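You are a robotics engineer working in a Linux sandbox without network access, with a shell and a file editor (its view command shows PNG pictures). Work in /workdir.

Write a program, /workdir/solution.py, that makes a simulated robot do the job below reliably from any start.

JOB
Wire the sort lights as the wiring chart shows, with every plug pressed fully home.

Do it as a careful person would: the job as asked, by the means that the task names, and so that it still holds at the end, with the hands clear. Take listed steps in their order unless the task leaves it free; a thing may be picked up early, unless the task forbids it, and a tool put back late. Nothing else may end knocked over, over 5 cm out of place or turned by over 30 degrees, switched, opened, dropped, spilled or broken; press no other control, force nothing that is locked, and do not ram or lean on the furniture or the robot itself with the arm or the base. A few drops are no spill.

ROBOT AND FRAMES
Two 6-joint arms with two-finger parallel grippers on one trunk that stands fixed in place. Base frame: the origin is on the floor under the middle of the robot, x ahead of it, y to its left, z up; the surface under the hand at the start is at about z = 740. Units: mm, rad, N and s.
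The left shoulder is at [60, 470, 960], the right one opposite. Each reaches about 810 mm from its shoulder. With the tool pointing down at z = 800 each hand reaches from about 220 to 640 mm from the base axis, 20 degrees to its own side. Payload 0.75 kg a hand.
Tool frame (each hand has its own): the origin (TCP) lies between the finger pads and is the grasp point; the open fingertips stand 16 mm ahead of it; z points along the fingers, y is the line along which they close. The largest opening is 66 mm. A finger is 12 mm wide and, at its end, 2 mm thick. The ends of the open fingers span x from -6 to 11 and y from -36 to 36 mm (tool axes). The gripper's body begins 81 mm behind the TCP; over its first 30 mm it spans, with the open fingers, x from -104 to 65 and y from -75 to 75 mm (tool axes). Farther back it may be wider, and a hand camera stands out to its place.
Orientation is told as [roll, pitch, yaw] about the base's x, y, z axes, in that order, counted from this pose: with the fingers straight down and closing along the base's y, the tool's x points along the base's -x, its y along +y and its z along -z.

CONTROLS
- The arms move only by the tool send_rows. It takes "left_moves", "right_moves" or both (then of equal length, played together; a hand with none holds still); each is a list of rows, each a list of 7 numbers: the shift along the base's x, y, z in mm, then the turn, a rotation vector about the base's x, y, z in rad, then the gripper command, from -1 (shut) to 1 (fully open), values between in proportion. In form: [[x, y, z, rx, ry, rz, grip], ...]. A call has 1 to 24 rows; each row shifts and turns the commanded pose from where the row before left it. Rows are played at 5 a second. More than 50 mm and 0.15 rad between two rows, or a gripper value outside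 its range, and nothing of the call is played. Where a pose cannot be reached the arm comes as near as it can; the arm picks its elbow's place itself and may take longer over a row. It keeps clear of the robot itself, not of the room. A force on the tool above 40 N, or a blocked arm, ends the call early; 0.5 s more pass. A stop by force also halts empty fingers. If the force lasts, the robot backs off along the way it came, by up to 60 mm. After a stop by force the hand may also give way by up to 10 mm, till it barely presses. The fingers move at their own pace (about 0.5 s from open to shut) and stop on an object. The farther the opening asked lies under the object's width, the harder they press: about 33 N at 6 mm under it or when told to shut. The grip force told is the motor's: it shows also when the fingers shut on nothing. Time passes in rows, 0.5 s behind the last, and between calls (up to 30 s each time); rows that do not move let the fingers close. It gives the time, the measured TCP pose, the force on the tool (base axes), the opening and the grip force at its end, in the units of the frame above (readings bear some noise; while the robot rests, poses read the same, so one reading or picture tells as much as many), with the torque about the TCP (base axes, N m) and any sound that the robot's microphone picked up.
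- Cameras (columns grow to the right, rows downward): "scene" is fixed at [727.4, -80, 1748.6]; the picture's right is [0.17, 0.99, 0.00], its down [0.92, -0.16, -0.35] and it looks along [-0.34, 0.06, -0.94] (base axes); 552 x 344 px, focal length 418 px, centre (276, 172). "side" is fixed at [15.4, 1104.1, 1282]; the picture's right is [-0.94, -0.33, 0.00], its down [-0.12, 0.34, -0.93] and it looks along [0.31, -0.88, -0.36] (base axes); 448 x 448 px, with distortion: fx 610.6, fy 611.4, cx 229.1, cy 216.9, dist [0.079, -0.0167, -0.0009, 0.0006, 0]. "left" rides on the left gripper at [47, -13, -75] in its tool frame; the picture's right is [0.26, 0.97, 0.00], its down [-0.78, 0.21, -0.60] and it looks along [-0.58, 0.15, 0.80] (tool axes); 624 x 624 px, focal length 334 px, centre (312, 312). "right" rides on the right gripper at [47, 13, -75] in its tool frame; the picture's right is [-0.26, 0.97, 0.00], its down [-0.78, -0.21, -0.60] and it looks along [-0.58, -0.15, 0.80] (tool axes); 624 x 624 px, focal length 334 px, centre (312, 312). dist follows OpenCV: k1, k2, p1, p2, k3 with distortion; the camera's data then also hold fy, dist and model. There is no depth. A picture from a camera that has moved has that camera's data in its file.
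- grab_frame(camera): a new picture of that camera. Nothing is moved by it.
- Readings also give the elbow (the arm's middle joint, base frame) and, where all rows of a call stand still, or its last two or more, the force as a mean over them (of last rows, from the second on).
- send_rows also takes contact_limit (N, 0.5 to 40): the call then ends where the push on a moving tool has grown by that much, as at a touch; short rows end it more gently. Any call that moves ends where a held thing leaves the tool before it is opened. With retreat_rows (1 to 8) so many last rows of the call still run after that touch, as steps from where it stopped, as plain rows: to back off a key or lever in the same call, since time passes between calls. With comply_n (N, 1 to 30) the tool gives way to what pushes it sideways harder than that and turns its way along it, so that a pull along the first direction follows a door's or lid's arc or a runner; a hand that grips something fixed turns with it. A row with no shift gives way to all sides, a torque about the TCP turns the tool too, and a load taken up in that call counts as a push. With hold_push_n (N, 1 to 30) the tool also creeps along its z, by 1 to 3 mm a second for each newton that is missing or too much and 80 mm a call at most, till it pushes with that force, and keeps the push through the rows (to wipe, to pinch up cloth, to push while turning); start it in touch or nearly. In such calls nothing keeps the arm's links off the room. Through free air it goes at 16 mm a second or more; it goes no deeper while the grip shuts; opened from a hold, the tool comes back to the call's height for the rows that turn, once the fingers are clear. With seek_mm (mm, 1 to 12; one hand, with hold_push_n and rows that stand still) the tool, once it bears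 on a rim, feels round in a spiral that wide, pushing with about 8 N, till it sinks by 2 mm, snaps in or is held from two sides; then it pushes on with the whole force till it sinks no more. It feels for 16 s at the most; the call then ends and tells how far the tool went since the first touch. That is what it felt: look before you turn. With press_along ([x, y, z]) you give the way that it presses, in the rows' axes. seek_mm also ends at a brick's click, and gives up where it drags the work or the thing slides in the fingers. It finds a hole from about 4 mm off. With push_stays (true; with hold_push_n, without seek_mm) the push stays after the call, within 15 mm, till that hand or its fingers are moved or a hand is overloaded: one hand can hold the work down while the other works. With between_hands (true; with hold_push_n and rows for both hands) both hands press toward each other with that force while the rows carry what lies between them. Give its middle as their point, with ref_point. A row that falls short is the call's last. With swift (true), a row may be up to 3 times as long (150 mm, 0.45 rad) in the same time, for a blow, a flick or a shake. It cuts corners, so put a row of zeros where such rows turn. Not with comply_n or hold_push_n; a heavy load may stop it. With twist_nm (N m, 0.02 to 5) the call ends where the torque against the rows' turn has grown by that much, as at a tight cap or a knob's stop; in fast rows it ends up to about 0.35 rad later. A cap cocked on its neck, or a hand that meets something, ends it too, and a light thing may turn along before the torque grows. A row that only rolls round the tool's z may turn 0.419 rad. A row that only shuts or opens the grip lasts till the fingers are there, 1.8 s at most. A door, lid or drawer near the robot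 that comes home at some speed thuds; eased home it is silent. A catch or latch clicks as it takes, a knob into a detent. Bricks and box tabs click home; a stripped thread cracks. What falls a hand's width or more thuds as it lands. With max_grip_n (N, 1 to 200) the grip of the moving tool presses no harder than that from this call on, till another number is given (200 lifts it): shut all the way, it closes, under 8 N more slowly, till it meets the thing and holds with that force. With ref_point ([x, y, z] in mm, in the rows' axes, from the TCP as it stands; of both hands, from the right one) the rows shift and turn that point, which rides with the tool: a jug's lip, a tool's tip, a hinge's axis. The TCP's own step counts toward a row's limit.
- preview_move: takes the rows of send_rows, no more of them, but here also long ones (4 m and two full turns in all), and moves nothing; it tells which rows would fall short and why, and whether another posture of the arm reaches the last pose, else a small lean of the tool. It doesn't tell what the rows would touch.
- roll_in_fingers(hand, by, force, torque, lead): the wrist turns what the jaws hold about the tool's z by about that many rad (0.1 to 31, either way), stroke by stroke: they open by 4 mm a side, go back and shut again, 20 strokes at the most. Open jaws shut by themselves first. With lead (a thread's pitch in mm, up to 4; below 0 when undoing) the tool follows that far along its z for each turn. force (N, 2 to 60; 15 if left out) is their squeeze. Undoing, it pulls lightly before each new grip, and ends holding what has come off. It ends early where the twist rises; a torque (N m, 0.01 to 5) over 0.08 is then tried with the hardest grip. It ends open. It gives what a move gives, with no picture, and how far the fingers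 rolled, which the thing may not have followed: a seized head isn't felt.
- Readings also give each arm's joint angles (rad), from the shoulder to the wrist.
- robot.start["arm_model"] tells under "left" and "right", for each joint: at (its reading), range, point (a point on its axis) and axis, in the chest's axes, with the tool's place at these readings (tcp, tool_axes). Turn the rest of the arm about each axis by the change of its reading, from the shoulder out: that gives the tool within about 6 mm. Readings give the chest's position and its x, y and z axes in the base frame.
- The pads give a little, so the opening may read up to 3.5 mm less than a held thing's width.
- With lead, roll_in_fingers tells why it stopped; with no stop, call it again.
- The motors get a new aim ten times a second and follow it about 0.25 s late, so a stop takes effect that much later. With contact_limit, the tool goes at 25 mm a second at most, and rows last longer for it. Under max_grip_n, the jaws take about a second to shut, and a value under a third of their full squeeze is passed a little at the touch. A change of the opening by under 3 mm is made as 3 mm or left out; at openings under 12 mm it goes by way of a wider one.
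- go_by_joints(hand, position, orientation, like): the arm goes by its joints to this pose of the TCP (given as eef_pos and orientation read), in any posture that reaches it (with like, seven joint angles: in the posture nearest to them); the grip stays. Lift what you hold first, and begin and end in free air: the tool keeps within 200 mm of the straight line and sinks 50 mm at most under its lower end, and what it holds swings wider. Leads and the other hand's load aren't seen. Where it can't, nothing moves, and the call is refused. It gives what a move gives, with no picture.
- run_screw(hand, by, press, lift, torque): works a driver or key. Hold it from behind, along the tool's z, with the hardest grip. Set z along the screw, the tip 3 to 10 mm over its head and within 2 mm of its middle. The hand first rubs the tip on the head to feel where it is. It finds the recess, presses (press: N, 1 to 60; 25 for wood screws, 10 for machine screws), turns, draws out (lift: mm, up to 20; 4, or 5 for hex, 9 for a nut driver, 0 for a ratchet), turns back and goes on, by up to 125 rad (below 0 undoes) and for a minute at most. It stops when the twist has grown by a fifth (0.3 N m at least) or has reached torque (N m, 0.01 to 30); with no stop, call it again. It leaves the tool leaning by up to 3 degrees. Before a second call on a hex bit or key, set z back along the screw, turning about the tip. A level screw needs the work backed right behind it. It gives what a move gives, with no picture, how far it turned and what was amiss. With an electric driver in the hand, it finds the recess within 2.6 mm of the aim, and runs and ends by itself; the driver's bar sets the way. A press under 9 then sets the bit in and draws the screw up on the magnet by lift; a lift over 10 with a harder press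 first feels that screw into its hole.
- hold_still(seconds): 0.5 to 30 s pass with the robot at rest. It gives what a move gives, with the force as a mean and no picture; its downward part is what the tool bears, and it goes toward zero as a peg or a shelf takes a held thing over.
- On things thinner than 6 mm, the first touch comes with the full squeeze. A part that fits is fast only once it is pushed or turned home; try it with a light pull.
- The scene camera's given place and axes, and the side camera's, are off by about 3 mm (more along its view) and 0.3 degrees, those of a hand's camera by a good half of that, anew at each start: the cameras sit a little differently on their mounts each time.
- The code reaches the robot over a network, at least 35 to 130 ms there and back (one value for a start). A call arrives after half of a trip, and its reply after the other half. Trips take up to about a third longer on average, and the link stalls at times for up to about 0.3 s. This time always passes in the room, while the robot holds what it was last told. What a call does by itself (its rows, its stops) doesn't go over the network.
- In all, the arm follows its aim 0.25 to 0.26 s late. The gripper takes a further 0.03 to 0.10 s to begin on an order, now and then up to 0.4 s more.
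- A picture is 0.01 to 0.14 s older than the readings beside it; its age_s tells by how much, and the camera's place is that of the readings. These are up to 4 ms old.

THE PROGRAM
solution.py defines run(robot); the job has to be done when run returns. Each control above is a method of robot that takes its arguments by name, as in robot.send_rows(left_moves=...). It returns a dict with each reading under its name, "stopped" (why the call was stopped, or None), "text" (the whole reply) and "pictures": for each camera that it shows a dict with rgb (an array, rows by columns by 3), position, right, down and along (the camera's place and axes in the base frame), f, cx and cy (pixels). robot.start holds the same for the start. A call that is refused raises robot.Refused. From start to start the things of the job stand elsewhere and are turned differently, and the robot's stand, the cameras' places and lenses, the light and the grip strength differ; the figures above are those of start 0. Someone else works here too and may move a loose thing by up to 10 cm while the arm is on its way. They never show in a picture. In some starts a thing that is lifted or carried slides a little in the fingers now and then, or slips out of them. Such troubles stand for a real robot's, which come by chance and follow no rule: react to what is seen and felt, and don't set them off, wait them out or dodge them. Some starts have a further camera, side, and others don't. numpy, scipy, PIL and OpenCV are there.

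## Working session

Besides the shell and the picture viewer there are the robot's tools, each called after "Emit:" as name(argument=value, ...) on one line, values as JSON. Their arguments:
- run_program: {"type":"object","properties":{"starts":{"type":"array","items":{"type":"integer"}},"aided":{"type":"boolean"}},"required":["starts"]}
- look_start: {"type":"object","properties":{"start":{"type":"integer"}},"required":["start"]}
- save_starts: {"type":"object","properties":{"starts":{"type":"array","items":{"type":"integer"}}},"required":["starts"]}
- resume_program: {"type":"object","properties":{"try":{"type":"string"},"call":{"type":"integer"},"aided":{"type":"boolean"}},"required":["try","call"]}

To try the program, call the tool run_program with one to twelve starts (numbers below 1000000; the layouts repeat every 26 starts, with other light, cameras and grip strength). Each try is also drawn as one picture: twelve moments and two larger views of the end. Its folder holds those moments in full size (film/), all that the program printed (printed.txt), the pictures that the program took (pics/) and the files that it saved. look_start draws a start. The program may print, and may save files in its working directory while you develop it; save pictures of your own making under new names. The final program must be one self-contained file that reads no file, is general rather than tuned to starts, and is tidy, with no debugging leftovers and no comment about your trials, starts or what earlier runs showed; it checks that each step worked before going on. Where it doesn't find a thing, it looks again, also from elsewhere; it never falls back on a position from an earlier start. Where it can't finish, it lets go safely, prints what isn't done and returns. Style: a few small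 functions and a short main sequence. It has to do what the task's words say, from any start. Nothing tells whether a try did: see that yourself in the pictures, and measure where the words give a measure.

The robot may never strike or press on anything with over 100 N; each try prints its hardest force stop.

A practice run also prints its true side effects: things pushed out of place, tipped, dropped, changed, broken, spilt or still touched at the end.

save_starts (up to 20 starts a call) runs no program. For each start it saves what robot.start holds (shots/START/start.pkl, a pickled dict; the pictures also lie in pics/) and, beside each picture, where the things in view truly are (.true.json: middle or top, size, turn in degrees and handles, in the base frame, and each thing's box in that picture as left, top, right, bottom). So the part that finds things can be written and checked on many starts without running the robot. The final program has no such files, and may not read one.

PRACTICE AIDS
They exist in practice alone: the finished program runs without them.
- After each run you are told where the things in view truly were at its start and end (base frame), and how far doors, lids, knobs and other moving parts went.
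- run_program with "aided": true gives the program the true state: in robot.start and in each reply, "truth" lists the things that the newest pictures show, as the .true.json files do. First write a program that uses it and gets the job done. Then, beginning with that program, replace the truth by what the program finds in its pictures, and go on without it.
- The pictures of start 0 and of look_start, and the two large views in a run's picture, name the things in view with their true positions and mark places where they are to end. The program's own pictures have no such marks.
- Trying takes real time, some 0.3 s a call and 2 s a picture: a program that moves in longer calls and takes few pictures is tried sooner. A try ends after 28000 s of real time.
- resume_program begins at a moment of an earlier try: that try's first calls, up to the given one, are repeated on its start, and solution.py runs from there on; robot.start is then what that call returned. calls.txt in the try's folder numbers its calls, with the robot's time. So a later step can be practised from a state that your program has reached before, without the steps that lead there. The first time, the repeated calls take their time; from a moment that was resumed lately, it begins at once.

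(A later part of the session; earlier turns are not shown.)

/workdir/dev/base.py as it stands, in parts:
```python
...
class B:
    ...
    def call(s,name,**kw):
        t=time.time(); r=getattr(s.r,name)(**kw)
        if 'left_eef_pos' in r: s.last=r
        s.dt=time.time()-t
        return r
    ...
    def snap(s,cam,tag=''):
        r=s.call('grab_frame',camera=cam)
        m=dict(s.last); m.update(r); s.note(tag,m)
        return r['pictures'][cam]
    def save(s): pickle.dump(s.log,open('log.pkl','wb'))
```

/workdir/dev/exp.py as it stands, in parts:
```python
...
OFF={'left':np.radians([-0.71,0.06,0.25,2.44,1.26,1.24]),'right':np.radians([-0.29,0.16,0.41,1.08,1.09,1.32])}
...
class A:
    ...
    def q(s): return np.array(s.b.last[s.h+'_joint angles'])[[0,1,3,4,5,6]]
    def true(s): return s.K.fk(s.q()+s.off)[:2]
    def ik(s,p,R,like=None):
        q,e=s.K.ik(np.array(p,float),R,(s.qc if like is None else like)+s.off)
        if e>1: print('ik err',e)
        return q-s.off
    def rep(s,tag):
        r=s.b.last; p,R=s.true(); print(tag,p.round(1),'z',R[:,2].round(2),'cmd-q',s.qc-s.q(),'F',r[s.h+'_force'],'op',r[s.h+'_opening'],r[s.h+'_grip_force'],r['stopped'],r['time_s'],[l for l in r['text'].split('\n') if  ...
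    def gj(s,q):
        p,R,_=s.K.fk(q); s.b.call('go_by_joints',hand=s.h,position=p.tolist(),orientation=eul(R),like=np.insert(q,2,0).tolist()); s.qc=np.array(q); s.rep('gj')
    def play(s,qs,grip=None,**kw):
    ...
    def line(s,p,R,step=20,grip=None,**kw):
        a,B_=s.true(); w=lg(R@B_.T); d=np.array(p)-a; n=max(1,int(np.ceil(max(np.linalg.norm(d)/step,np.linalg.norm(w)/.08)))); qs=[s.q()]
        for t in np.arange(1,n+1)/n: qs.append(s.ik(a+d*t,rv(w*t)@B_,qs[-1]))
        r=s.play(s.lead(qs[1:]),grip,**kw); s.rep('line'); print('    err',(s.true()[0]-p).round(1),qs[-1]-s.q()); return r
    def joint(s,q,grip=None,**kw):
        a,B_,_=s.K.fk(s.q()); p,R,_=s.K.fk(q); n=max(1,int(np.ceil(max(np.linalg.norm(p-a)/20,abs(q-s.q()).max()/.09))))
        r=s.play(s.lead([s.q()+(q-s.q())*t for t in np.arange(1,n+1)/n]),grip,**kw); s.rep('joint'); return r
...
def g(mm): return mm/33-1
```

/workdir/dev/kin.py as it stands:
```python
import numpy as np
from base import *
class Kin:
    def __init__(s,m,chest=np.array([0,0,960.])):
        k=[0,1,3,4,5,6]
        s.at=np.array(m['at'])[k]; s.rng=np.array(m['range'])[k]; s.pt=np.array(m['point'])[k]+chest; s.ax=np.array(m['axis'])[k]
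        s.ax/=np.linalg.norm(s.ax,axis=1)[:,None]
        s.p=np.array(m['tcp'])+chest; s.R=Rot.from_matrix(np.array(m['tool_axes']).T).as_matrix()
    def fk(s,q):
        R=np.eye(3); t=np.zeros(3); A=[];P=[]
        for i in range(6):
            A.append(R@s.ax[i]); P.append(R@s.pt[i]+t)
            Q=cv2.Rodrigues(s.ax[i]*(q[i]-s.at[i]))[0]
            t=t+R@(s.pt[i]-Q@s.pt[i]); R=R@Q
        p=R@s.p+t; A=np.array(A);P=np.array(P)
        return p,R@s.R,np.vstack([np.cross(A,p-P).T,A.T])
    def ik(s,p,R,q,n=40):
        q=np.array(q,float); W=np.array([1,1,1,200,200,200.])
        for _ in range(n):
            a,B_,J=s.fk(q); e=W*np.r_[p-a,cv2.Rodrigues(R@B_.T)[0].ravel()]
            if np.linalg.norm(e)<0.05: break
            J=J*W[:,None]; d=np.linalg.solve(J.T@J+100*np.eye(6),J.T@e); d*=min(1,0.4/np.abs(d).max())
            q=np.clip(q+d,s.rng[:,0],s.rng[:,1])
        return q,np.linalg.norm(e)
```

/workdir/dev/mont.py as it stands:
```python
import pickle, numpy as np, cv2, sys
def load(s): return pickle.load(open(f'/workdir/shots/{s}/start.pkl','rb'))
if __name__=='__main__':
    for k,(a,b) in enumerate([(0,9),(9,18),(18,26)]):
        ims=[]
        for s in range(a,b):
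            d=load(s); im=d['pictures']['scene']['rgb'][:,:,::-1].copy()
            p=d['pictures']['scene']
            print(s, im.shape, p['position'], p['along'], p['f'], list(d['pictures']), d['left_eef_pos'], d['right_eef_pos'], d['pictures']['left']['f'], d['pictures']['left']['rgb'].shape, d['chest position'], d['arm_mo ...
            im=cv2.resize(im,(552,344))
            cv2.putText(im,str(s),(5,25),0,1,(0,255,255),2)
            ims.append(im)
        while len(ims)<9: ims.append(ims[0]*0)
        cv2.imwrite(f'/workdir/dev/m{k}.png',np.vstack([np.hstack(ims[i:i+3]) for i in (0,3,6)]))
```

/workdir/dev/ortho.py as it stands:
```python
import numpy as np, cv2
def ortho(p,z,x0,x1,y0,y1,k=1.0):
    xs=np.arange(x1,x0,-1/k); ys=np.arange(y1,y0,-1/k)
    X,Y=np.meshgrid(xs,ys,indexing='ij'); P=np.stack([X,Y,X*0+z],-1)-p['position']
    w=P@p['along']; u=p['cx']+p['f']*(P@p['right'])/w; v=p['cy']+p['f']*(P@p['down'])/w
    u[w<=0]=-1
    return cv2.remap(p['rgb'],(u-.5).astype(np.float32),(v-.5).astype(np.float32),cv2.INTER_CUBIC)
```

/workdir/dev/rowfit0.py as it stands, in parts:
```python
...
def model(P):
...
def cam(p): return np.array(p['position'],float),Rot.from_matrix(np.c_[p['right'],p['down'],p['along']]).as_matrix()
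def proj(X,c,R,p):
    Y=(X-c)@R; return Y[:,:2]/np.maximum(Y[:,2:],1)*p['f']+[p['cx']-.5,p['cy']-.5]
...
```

View /workdir/dev/a.png

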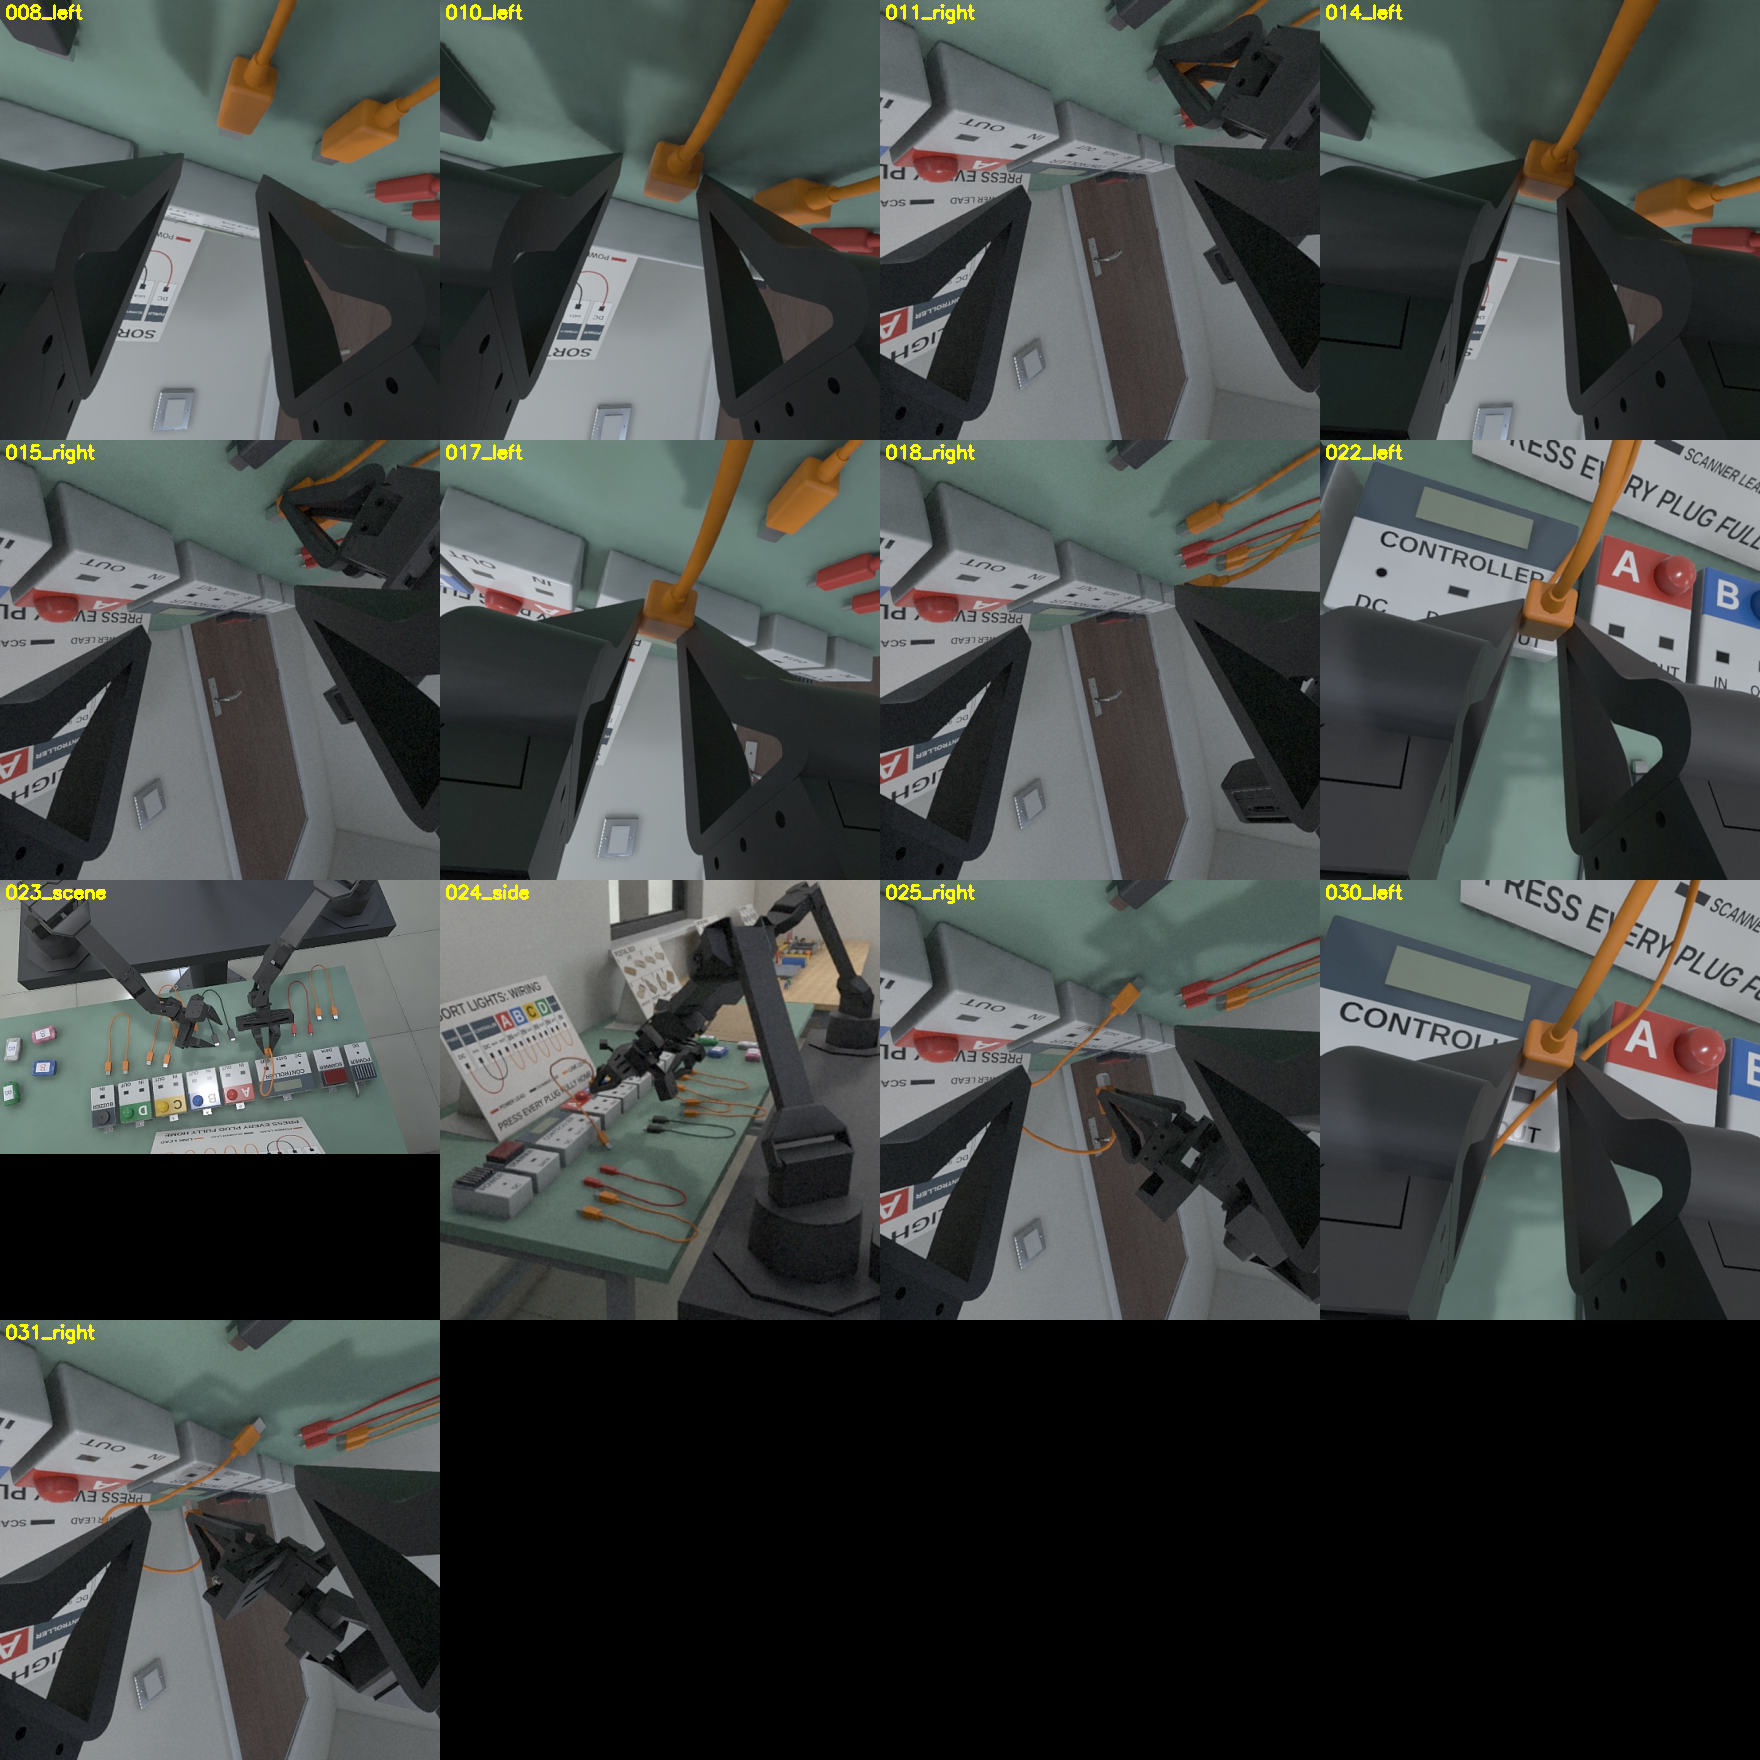

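```bash
cd /workdir/dev; cat > c0.py <<'EOF'
from exp import *
from ortho import ortho
from mont import load
AM=load(0)['arm_model']; CO={'left':np.array([-2.8,-.49,.09]),'right':np.array([-.93,-1.02,.27])}
def cal(m,h=None):
    h=h or list(m['pictures'])[0]; p=m['pictures'][h]; K=Kin(AM[h]); q=np.array(m[h+'_joint angles'])[[0,1,3,4,5,6]]
    Rt=ori(m[h+'_orientation']); a=(p['position']-np.array(m[h+'_eef_pos']))@Rt; C=Rt.T@np.c_[p['right'],p['down'],p['along']]
    t,R,_=K.fk(q+OFF[h]); C=R@C
    return dict(p,position=t+R@(a+CO[h]),right=C[:,0],down=C[:,1],along=C[:,2]),t,R
EOF
python3 - <<'EOF'
from c0 import *
log=pickle.load(open('../runs/004_start0/log.pkl','rb'))
ims=[]
for i,(x,y) in ((2,(446,263)),(3,(420,139)),(5,(425,13))):
    p=cal(log[i][1])[0]; im=ortho(p,752,x-45,x+35,y-25,y+25,8)[:,:,::-1].copy()
    for k in range(0,640,80): cv2.line(im,(0,k),(15,k),(0,255,255),1)
    ims.append(im)
log=pickle.load(open('../runs/007_start0/log.pkl','rb'))
im=log[-2][1]['pictures']['left']['rgb'][140:353,160:340,::-1]; ims.append(cv2.resize(im,(540,640),interpolation=cv2.INTER_CUBIC))
cv2.imwrite('a.png',np.hstack(ims))
EOF
```

```text
(no output)
```

View /workdir/dev/a.png

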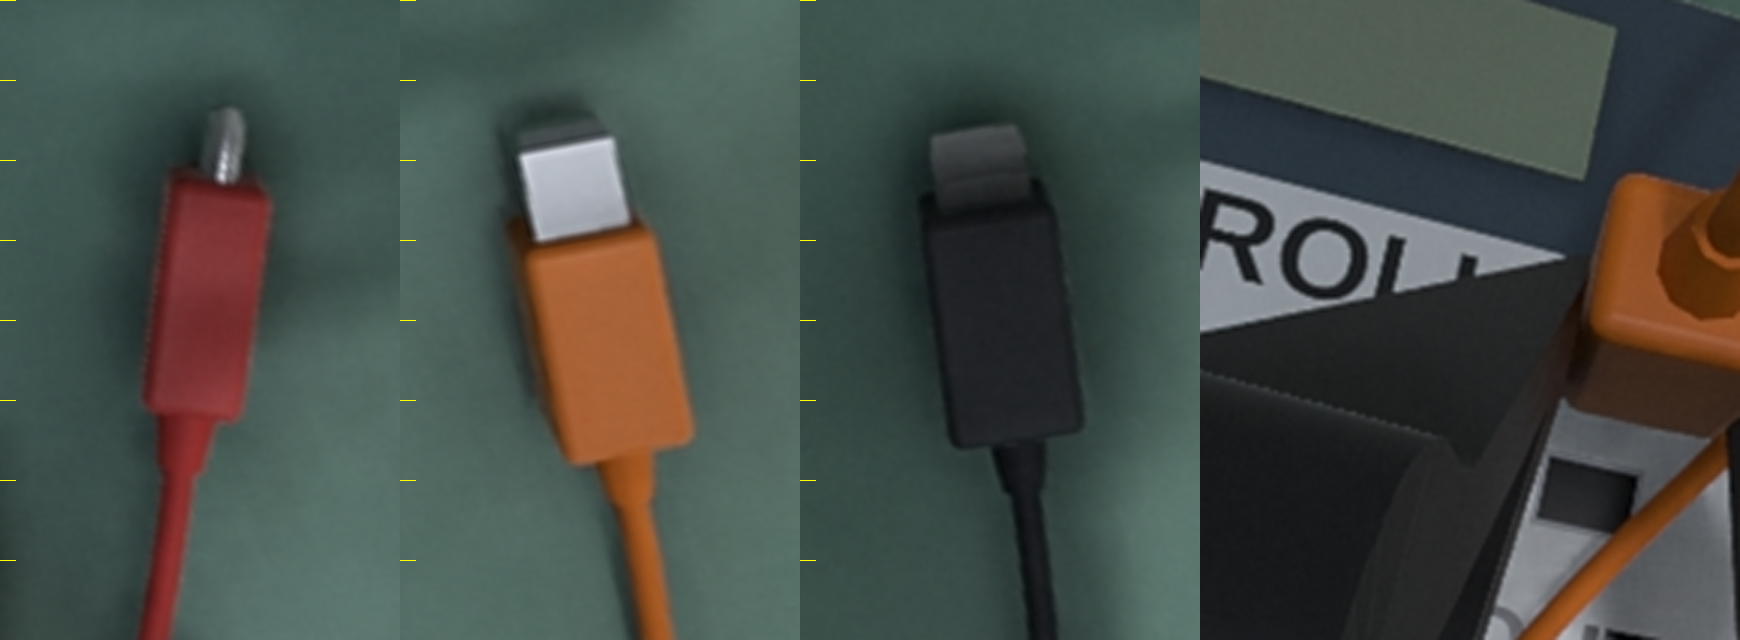

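```bash
cd /workdir/dev; python3 - <<'EOF'
from c0 import *
from scipy.optimize import least_squares
from scipy.ndimage import map_coordinates, gaussian_filter
log=pickle.load(open('../runs/007_start0/log.pkl','rb'))
for k in (4,6,8,12):
    m=log[k][1]; p,t,R=cal(m); im=p['rgb'].astype(float); g=gaussian_filter(((im[...,0]-im[...,2])/(im.sum(2)+20)>.2).astype(float),1)
    C=R.T@np.c_[p['right'],p['down'],p['along']]; c=(p['position']-t)@R
    ys,xs=np.nonzero(g[170:300,270:380]>.5); 
    cont=max(cv2.findContours((g>.5).astype(np.uint8),cv2.RETR_EXTERNAL,cv2.CHAIN_APPROX_NONE)[0],key=lambda c:cv2.pointPolygonTest(c,(320,240),True))[:,0].astype(float)
    cont=cont[(cont[:,1]>190)&(cont[:,1]<300)&(cont[:,0]<375)&(cont[:,0]>270)][::2]
    def hull(x):
        a=np.array([-np.sin(x[3]),0,np.cos(x[3])]); b=np.array([np.cos(x[3]),0,np.sin(x[3])])
        X=np.array([x[:3]+a*i*(14-r)+b*j*(7-r)+np.array([0,l*(8.5-r),0]) +r*s for r in [1.3] for i in(1,-1) for j in (1,-1) for l in (1,-1) for s in S])
        Y=(X-c)@C; return cv2.convexHull((Y[:,:2]/Y[:,2:]*333.5+311.5).astype(np.float32))
    S=np.random.default_rng(0).normal(size=(80,3)); S/=np.linalg.norm(S,axis=1)[:,None]
    def res(x):
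        H=hull(x); return np.array([cv2.pointPolygonTest(H,tuple(u),True)-.5 for u in cont])
    x=np.array([1,0,11,.785])
    for fs in (4,2,1): x=least_squares(res,x,loss='arctan',f_scale=fs,diff_step=None,jac=lambda x:np.array([(res(x+d)-res(x-d))/(2*d.sum()) for d in np.diag([.1,.1,.1,.005])]).T).x
    print(x[:3],np.degrees(x[3]),np.median(abs(res(x))),'world',t+R@x[:3],R@[-np.sin(x[3]),0,np.cos(x[3])])
EOF
tail -3 ../runs/007_start0/calls.txt
```

```text
[ 6.973 -0.588  7.965] 42.68614229265807 1.8034061898470892 world [423.189  84.774 744.831] [ 0.982  0.187 -0.034]
[ 9.018  1.123 14.047] -13.788774877329633 3.7870708651378164 world [423.954  87.097 810.682] [ 0.504  0.1   -0.858]
[ 9.595  0.609 12.768] 13.097587841405302 1.530632653653389 world [524.053  89.717 853.979] [ 0.525 -0.003 -0.851]
[ 7.757 -0.252  9.681] 34.17173941832232 1.433563109483924 world [559.224  91.582 829.603] [ 0.182 -0.003 -0.983]
26 25.9 s send_rows
27 26.0 s grab_frame
28 26.0 s grab_frame
```

```bash
cd /workdir; cat > solution.py <<'EOF'
import sys; sys.path.insert(0,'/workdir/dev')
from exp import *
from mont import load
def run(robot):
    b=B(robot); M=load(0)['arm_model']
    L=A(b,'left',M); Rr=A(b,'right',M); L.grip=-1
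    L.qc=np.array([0.8446712249890383, 0.7480597515160209, 1.3093136786125132, -1.0015598350811792, 0.6724872572926747, -1.6670981484032297]); Rr.qc=np.array([0.7414154915699314, 0.5654147238997914, 1.800325240320523, -1.1585726960399243, -0.37590499915145054, 0.8535822289649081])
    Rr.line([450,-30,830],T(65,62))
    R2=T(0,45,180)
    L.line([536,91.3,812],R2,step=5); b.snap('left'); b.snap('right')
    r=b.call('send_rows',left_moves=[[0,0,0,0,0,0,-1]]*6,hold_push_n=22,seek_mm=5,press_along=[0,0,-1]); L.rep('seek'); print(L.q()); b.snap('left'); b.snap('right')
    r=b.call('send_rows',left_moves=[[0,0,0,0,0,0,-1]]*12,hold_push_n=28,press_along=[0,0,-1]); L.rep('push'); print(L.q()); b.snap('left'); b.snap('right')
    r=b.call('hold_still',seconds=1); L.rep('hold'); print(L.q()); 
    b.save()
EOF
```

```text
(no output)
```

Emit:
resume_program(try="007_start0", call=28)

```text
start 0: the program ran to its end; ended at 36 s after 11 calls; force stops 1, the hardest at 42 N; side effects: light lead3 b is still touched; picture: runs/008_start0/film.png
truly, at the start (base frame, mm): power lead middle [345.0, 251.0, 743.0]; power plug middle [450.0, 263.0, 746.0], turned -98.0 degrees; power plug middle [443.0, 211.0, 746.0], turned -98.0 degrees; scanner lead middle [327.0, -27.0, 743.0]; scanner plug middle [425.0, 13.0, 746.0], turned -82.0 degrees; scanner plug middle [432.0, -39.0, 746.0], turned -82.0 degrees; link lead middle [302.0, 339.0, 743.0]; link plug middle [408.0, 353.0, 747.0], turned -96.0 degrees; link plug middle [403.0, 302.0, 747.0], turned -96.0 degrees; link lead middle [323.0, 94.0, 743.0]; link plug middle [420.0, 139.0, 747.0], turned -79.0 degrees; link plug middle [430.0, 88.0, 747.0], turned -79.0 degrees; link lead middle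 [288.0, -156.0, 745.0]; link plug middle [379.0, -95.0, 747.0], turned -70.0 degrees; link plug middle [395.0, -153.0, 750.0], turned -72.0 degrees; link lead middle [366.0, -184.0, 743.0]
truly, at the end (base frame, mm): power lead middle [345.0, 251.0, 743.0]; power plug middle [450.0, 263.0, 746.0], turned -98.0 degrees; power plug middle [443.0, 211.0, 746.0], turned -98.0 degrees; scanner lead middle [327.0, -27.0, 743.0]; scanner plug middle [425.0, 13.0, 746.0], turned -82.0 degrees; scanner plug middle [432.0, -39.0, 746.0], turned -82.0 degrees; link lead middle [302.0, 339.0, 743.0]; link plug middle [408.0, 353.0, 747.0], turned -96.0 degrees; link plug middle [403.0, 302.0, 747.0], turned -96.0 degrees; link lead middle [592.0, 68.0, 811.0]; link plug middle [494.0, 123.0, 762.0], turned 87.0 degrees; link plug middle [556.0, 92.0, 797.0], turned 90.0 degrees; link lead middle [288.0, -156.0, 745.0]; link plug middle [379.0, -95.0, 747.0], turned -70.0 degrees; link plug middle [395.0, -153.0, 750.0], turned -72.0 degrees; link lead middle [366.0, -184.0, 743.0]
line [448.3 -29.9 827.9] z [ 0.37  0.8  -0.48] cmd-q [-0.005 -0.004 -0.013  0.017 -0.01  -0.014] F [-4.4, -4.4, 3.9] op 65.9 0.1 None 27.0 []
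    err [-1.7  0.1 -2.1] [-0.002 -0.001  0.     0.014 -0.005 -0.009]
line [535.6  91.4 808.6] z [ 0.7  -0.   -0.71] cmd-q [ 0.004 -0.008  0.001 -0.003  0.001  0.   ] F [1.1, -3.0, 1.7] op 15.8 33.0 None 28.6 []
    err [-0.4  0.1 -3.4] [ 0.001 -0.005 -0.002  0.002  0.006 -0.004]
seek [537.4  91.5 796.1] z [ 0.73 -0.   -0.69] cmd-q [ 0.001 -0.038 -0.006  0.089  0.015 -0.101] F [-4.7, 5.0, 4.2] op 15.8 33.2 stopped in row 6 (left hand): it sank and bears again, or is held from two sides; the commanded pose is now the measured one 32.3 ['the left tool went since the first touch: [0.6, -0.4, -5.4]', 'stopped in row 6 (left hand): it sank and bears again, or is held from two sides; the commanded pose is now the measured one']
[ 0.862  0.845  1.368 -1.171  0.623 -1.461]
push [539.1  90.6 795.7] z [ 0.74 -0.   -0.67] cmd-q [-0.003 -0.046 -0.006  0.138  0.01  -0.162] F [-4.5, 2.3, 5.7] op 16.0 32.8 stopped in row 6 (left hand): the force on the tool passed its limit at 42 N (the readings are from after the stop); the commanded pose is now the measured one 34.1 ['stops so far: 1, the hardest at 42 N', 'stopped in row 6 (left hand): the force on the tool passed its limit at 42 N (the readings are from after the stop); the commanded pose is now the measured one']
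[ 0.866  0.853  1.368 -1.22   0.628 -1.4  ]
hold [539.1  90.6 795.7] z [ 0.74 -0.   -0.67] cmd-q [-0.003 -0.046 -0.006  0.138  0.01  -0.162] F [-3.8, 2.8, 4.1] op 16.0 33.4 None 35.8 ['stops so far: 1, the hardest at 42 N']
[ 0.866  0.853  1.368 -1.22   0.628 -1.4  ]
```

```bash
cd /workdir; python3 dev/v.py -c 3 -s 560 008 1-85
```

```text
(no output)
```

View /workdir/dev/a.png

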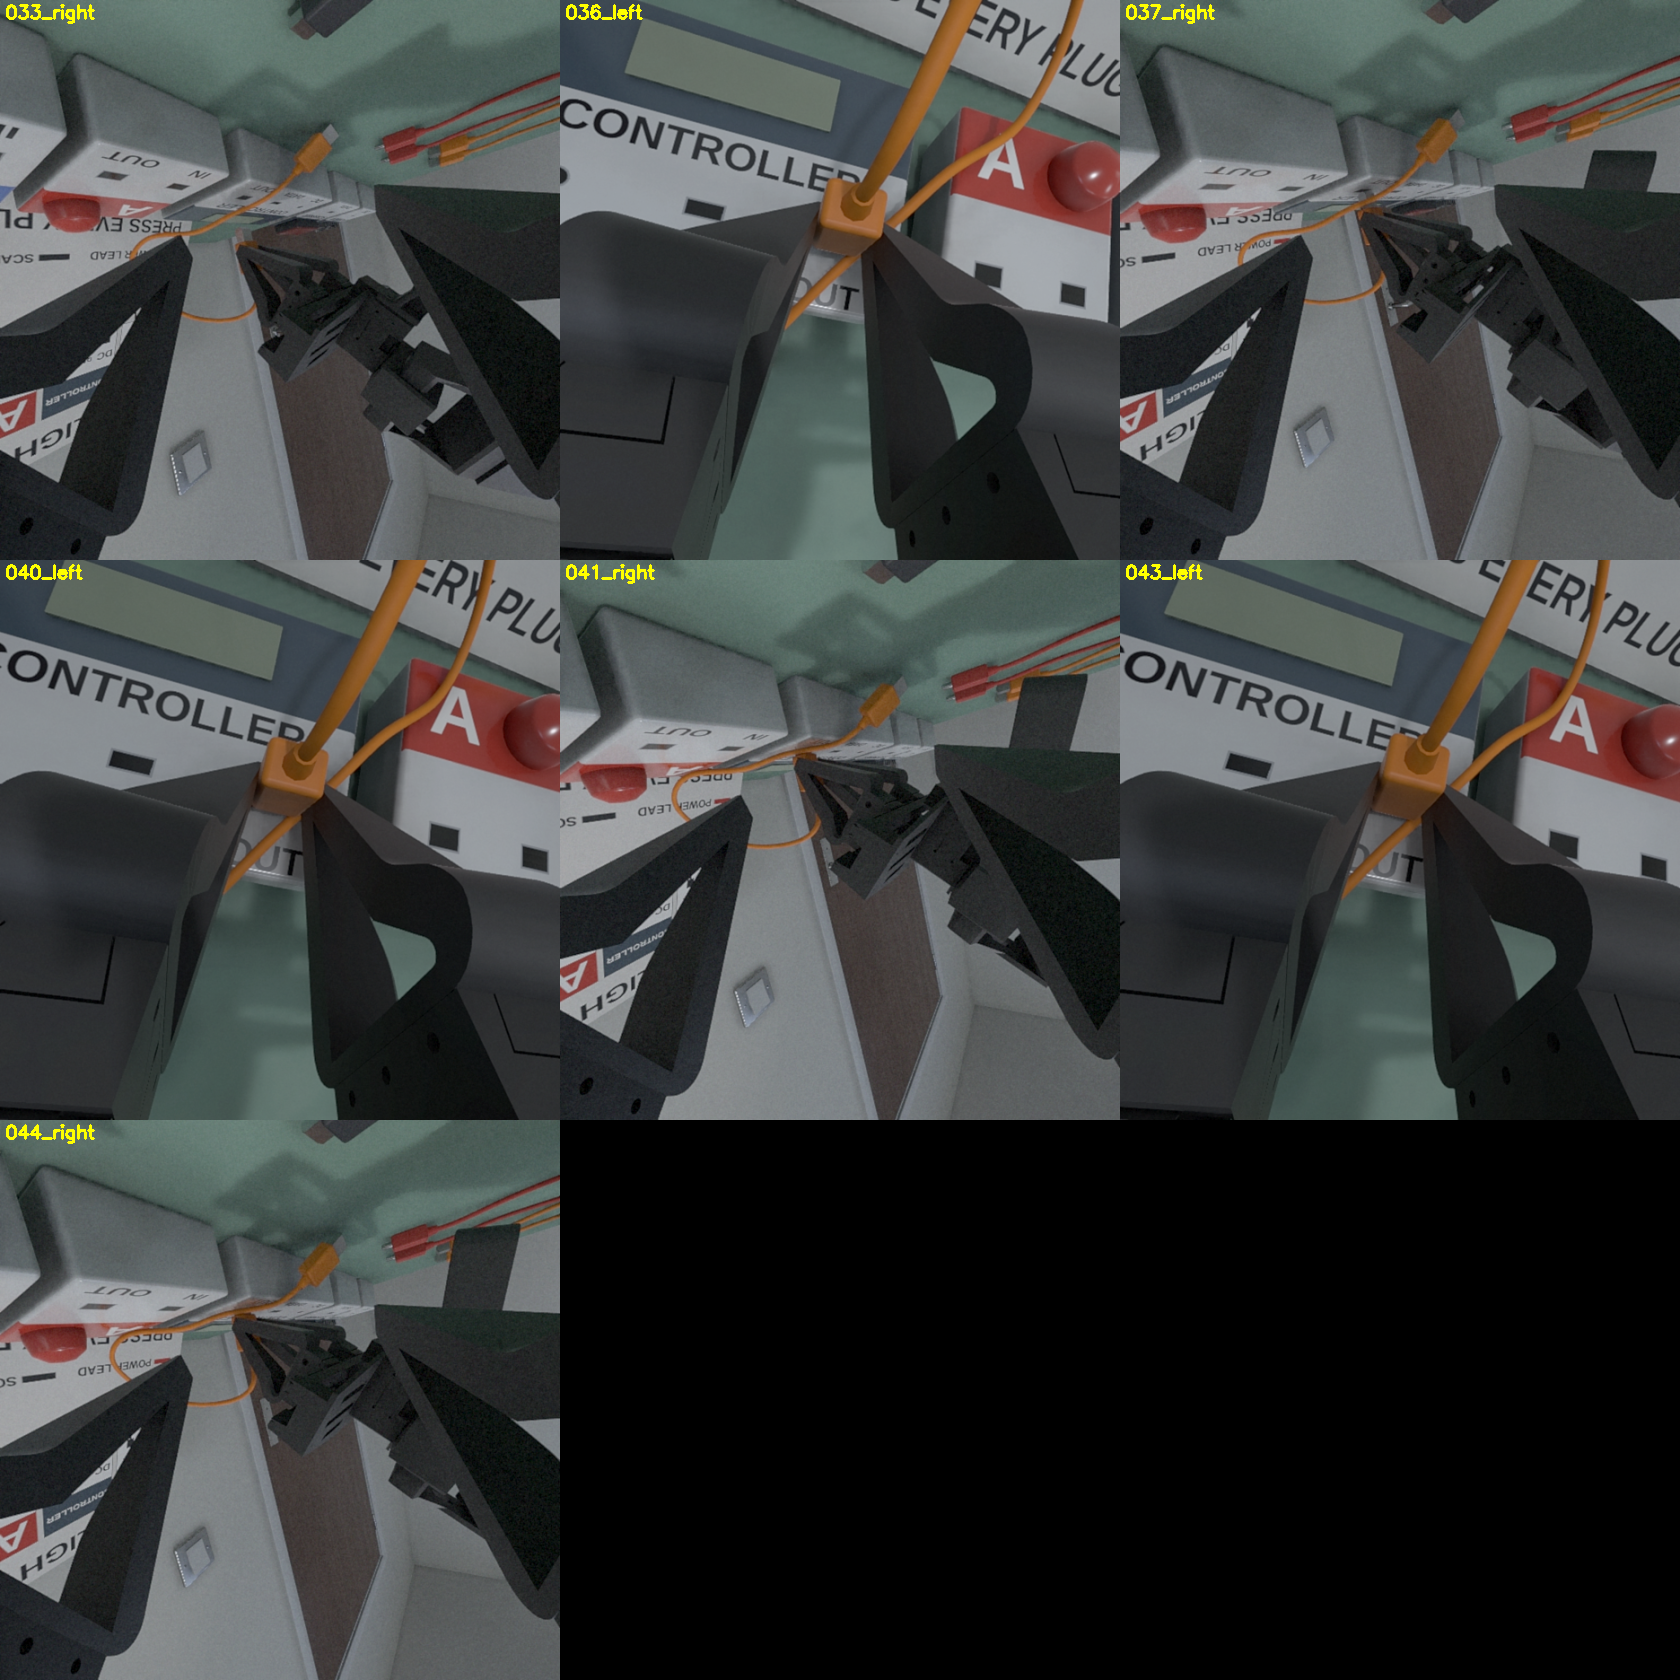

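```bash
cd /workdir; cat runs/008_start0/calls.txt | tail -4; cat > solution.py <<'EOF'
import sys; sys.path.insert(0,'/workdir/dev')
from exp import *
from mont import load
def run(robot):
    b=B(robot); M=load(0)['arm_model']
    L=A(b,'left',M); Rr=A(b,'right',M); L.grip=-1
    Rr.gj(Rr.ik([330,-200,900],T(70,50),[1.2,.5,2,1.4,-.5,0]))
    L.play([L.qc]*3,grip=g(30)); L.rep('open')
    p,R=L.true()
    L.line(p-R[:,2]*60,R,step=8); b.snap('left')
    L.line([470,91,900],R,grip=1); b.snap('left'); b.snap('scene'); b.snap('side')
    L.joint(L.ik([470,91,850],T(0,45),L.qc+[0,0,0,0,0,3.1]))
    L.line([490,80,800],T(0,45)); b.snap('left')
    L.line([480,130,800],T(-30,45)); b.snap('left')
    b.save()
EOF
```

```text
36 34.1 s send_rows
37 34.1 s grab_frame
38 34.2 s grab_frame
39 35.8 s hold_still
```

Emit:
resume_program(try="008_start0", call=39)

```text
start 0: the program ran to its end; ended at 54 s after 14 calls; force stops 1, the hardest at 42 N; side effects: none; picture: runs/009_start0/film.png
truly, at the start (base frame, mm): power lead middle [345.0, 251.0, 743.0]; power plug middle [450.0, 263.0, 746.0], turned -98.0 degrees; power plug middle [443.0, 211.0, 746.0], turned -98.0 degrees; scanner lead middle [327.0, -27.0, 743.0]; scanner plug middle [425.0, 13.0, 746.0], turned -82.0 degrees; scanner plug middle [432.0, -39.0, 746.0], turned -82.0 degrees; link lead middle [302.0, 339.0, 743.0]; link plug middle [408.0, 353.0, 747.0], turned -96.0 degrees; link plug middle [403.0, 302.0, 747.0], turned -96.0 degrees; link lead middle [323.0, 94.0, 743.0]; link plug middle [420.0, 139.0, 747.0], turned -79.0 degrees; link plug middle [430.0, 88.0, 747.0], turned -79.0 degrees; link lead middle [288.0, -156.0, 745.0]; link plug middle [379.0,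 -95.0, 747.0], turned -70.0 degrees; link plug middle [395.0, -153.0, 750.0], turned -72.0 degrees; link lead middle [366.0, -184.0, 743.0]
truly, at the end (base frame, mm): power lead middle [345.0, 251.0, 743.0]; power plug middle [450.0, 263.0, 746.0], turned -98.0 degrees; power plug middle [443.0, 211.0, 746.0], turned -98.0 degrees; scanner lead middle [327.0, -27.0, 743.0]; scanner plug middle [425.0, 13.0, 746.0], turned -82.0 degrees; scanner plug middle [432.0, -39.0, 746.0], turned -82.0 degrees; link lead middle [302.0, 339.0, 743.0]; link plug middle [408.0, 353.0, 747.0], turned -96.0 degrees; link plug middle [403.0, 302.0, 747.0], turned -96.0 degrees; link lead middle [592.0, 68.0, 811.0]; link plug middle [494.0, 123.0, 762.0], turned 87.0 degrees; link plug middle [556.0, 92.0, 797.0], turned 90.0 degrees; link lead middle [288.0, -156.0, 745.0]; link plug middle [379.0, -95.0, 747.0], turned -70.0 degrees; link plug middle [395.0, -153.0, 750.0], turned -72.0 degrees; link lead middle [366.0, -184.0, 743.0]
gj [ 330.5 -199.6  890.5] z [ 0.25  0.71 -0.66] cmd-q [-0.    -0.032  0.009  0.008 -0.    -0.005] F [5.2, 3.5, -3.1] op 65.9 0.1 None 37.3 ['stops so far: 1, the hardest at 42 N']
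open [540.3  91.5 796.1] z [ 0.74 -0.   -0.67] cmd-q [ 0.002  0.     0.     0.005  0.    -0.009] F [-0.2, 0.9, 0.5] op 30.0 0.0 None 38.6 ['stops so far: 1, the hardest at 42 N']
line [500.1  88.8 845.6] z [ 0.75 -0.01 -0.66] cmd-q [ 0.008 -0.028  0.012  0.007  0.012  0.007] F [6.8, -7.3, -3.7] op 30.0 0.1 None 40.8 ['stops so far: 1, the hardest at 42 N']
    err [ 4.5 -2.7  9.4] [0.005 0.011 0.009 0.004 0.007 0.003]
line [472.9  88.8 910.1] z [ 0.75 -0.02 -0.66] cmd-q [ 0.006 -0.025  0.008  0.011  0.012 -0.01 ] F [5.6, -7.4, -1.7] op 65.9 0.0 None 42.3 ['stops so far: 1, the hardest at 42 N']
    err [ 2.9 -2.2 10.1] [ 0.003  0.014  0.005  0.008  0.007 -0.005]
joint [470.9  90.3 857.5] z [ 0.68  0.02 -0.73] cmd-q [ 0.001 -0.001  0.049 -0.098 -0.048  0.105] F [-4.0, 5.2, 2.5] op 65.9 0.0 None 50.8 ['stops so far: 1, the hardest at 42 N']
line [493.   76.7 811.7] z [ 0.69  0.01 -0.73] cmd-q [ 0.001  0.005  0.037 -0.109 -0.041  0.101] F [-5.5, 7.2, 2.7] op 65.9 0.0 None 52.2 ['stops so far: 1, the hardest at 42 N']
    err [ 3.  -3.3 11.7] [ 0.004  0.008  0.05  -0.104 -0.036  0.097]
line [482.5 128.3 809.1] z [ 0.6  -0.33 -0.73] cmd-q [-0.007 -0.022  0.04  -0.546  0.014  0.527] F [4.9, -4.4, -5.8] op 65.9 0.0 None 54.4 ['stops so far: 1, the hardest at 42 N']
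    err [ 2.5 -1.7  9.1] [-0.004  0.017  0.037 -0.541  0.019  0.523]
```

```bash
cd /workdir; python3 dev/v.py -c 3 -s 560 009 46-85
```

```text
(no output)
```

View /workdir/dev/a.png

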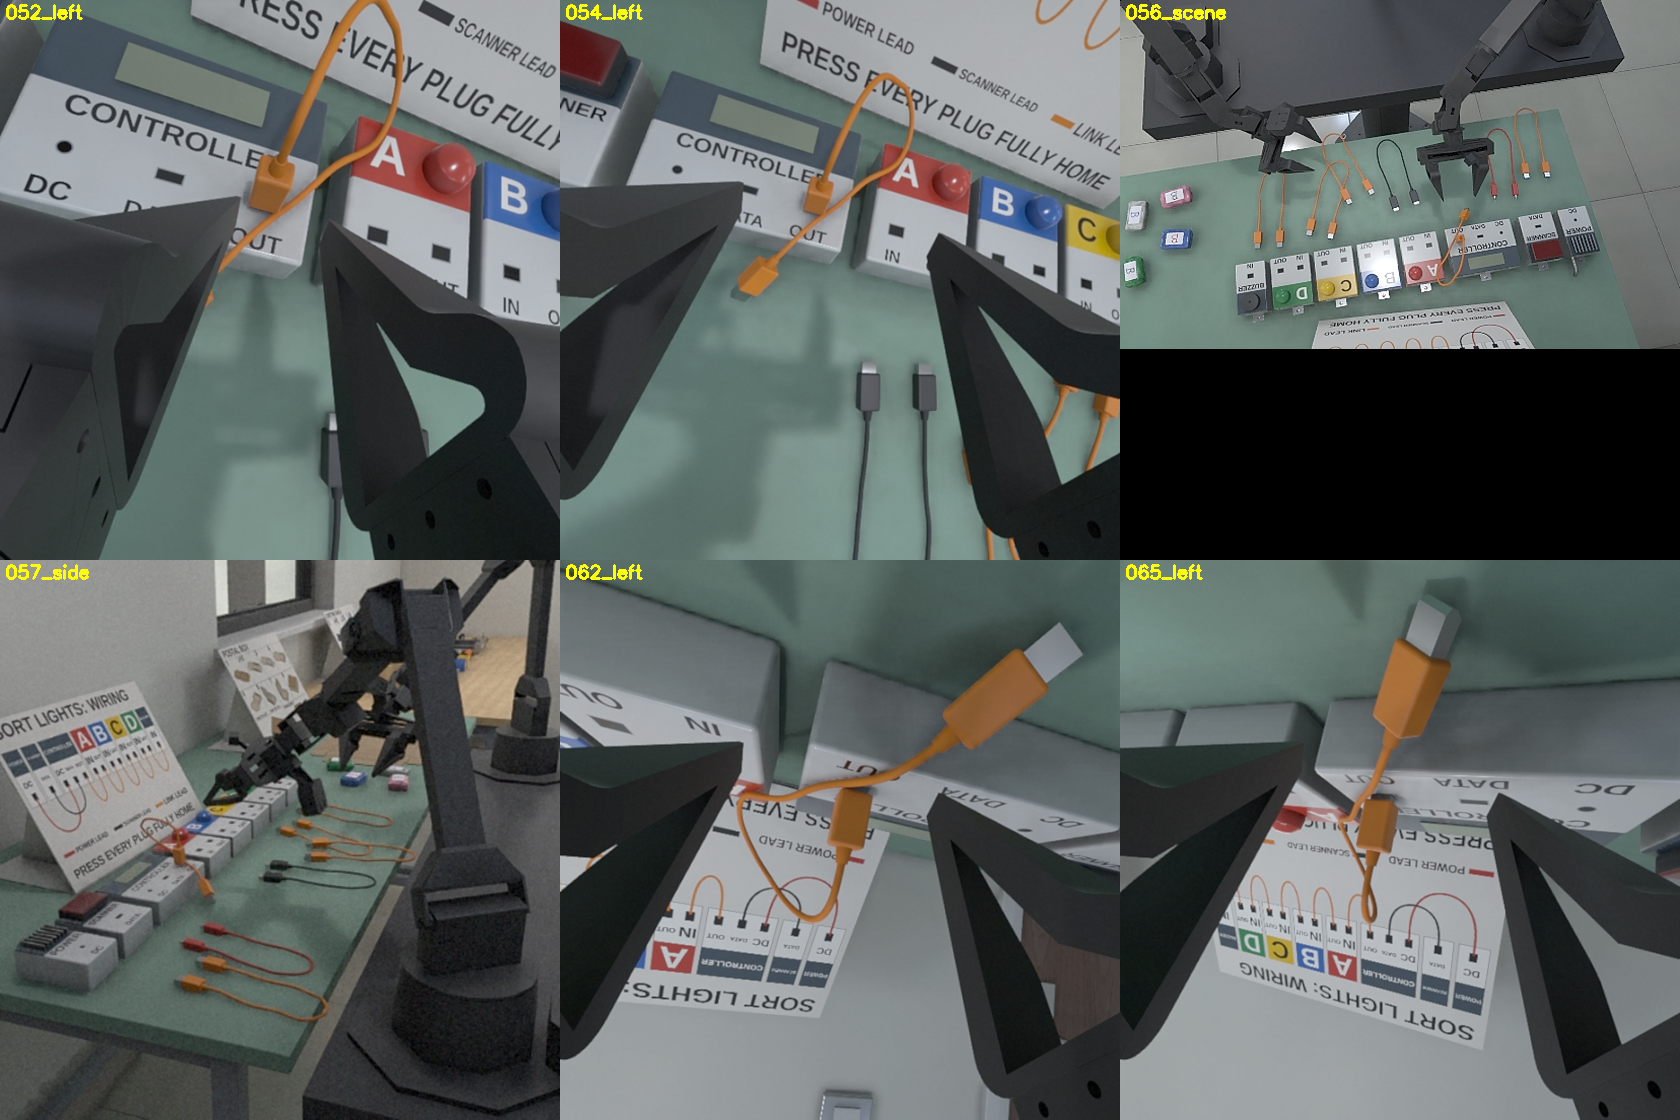

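```bash
cd /workdir/dev; python3 - <<'EOF'
from c0 import *
log=pickle.load(open('../runs/009_start0/log.pkl','rb'))
a=log[-2][1]['pictures']['left']['rgb'][200:360,250:410,::-1]; b=log[-1][1]['pictures']['left']['rgb'][200:360,210:370,::-1]
from rowfit0 import model,proj,cam
P,_=pickle.load(open('ba.pkl','rb')); P={k:v/1.008*(1-.0069) for k,v in P.items()}
p=cal(log[-2][1])[0]; im=p['rgb'][:,:,::-1].copy(); c,R=cam(p); X,N=model(P); O=np.array([548.5,141.5,778.4])
im=cv2.resize(im,None,fx=2,fy=2)
for dz,col in ((0,(0,255,0)),(-40,(0,255,255)),(-45,(0,0,255))):
    Y=X if dz==0 else X[abs(X[:,0]-P['front'])<.1]
    for u in proj(Y+O+[0,0,dz],c,R,p): cv2.circle(im,tuple(np.round(u*2+.5).astype(int)),2,col,-1)
cv2.imwrite('a.png',np.hstack([np.vstack([cv2.resize(x,(400,400),interpolation=cv2.INTER_CUBIC) for x in (a,b)]),im[:800]]))
EOF
```

```text
(no output)
```

View /workdir/dev/a.png

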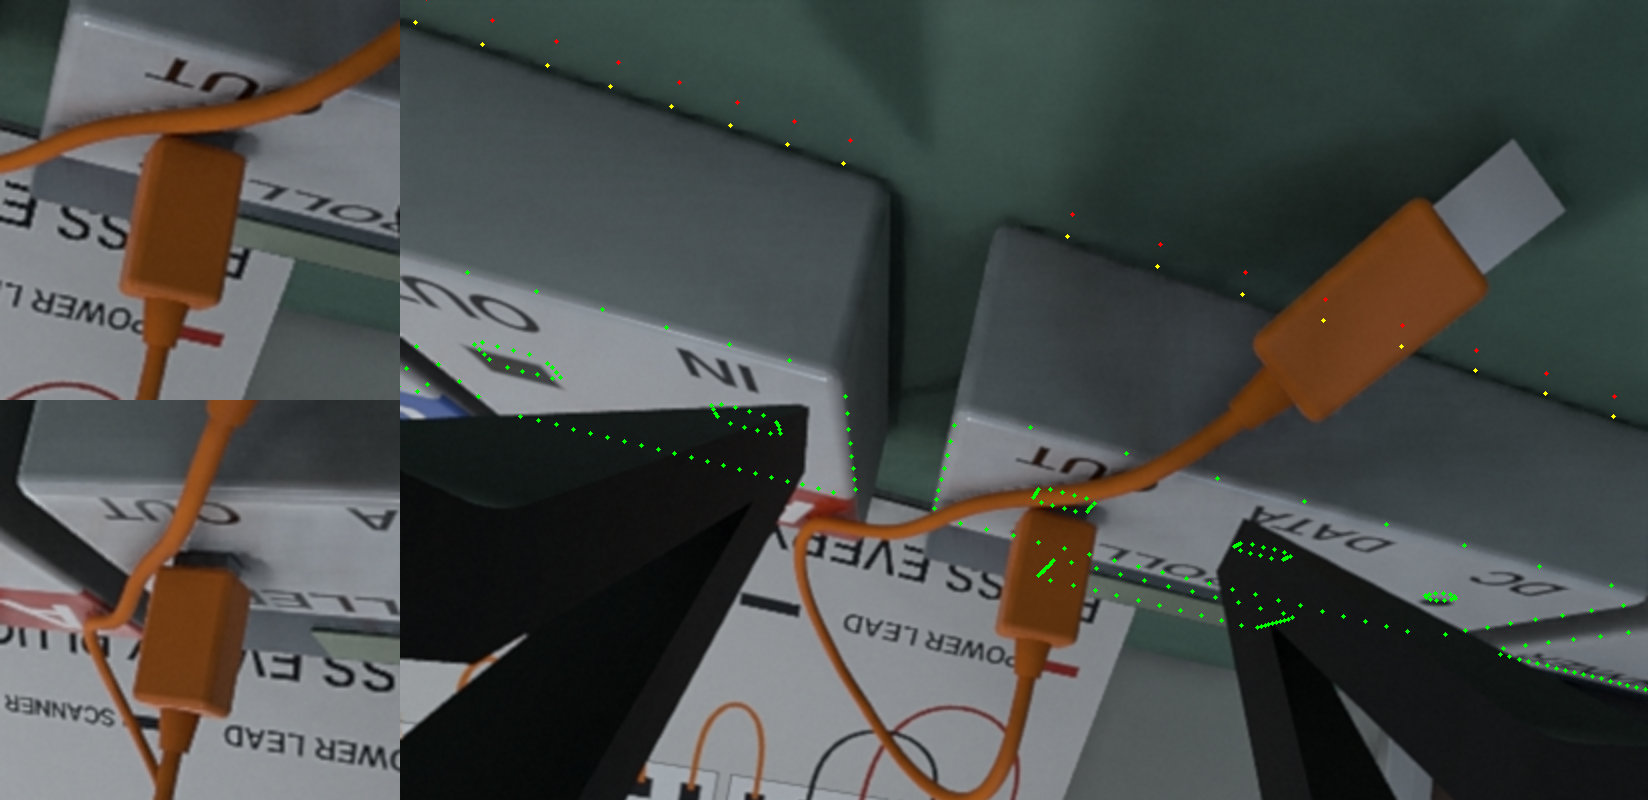

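```bash
cd /workdir; cat > solution.py <<'EOF'
import sys; sys.path.insert(0,'/workdir/dev')
from exp import *
from mont import load
def run(robot):
    b=B(robot); M=load(0)['arm_model']
    L=A(b,'left',M); Rr=A(b,'right',M); L.grip=-1
    Rr.gj(Rr.ik([330,-200,900],T(70,50),[1.2,.5,2,1.4,-.5,0]))
    L.play([L.qc]*3,grip=g(30)); L.rep('open')
    p,R=L.true()
    L.line(p-R[:,2]*40,R,step=8); R2=T(0,45,180)
    L.gj(L.ik([536,91.3,840],R2))
    L.line([536,91.3,808],R2,step=5); b.snap('left')
    L.play([L.qc]*3,grip=-1); L.rep('shut'); b.snap('left')
    for i in range(14):
        r=b.call('send_rows',left_moves=[[0,0,-2,0,0,0,-1]]); L.rep('push'); print(L.q())
        if r['stopped']: break
    b.snap('left')
    b.save()
EOF
```

```text
(no output)
```

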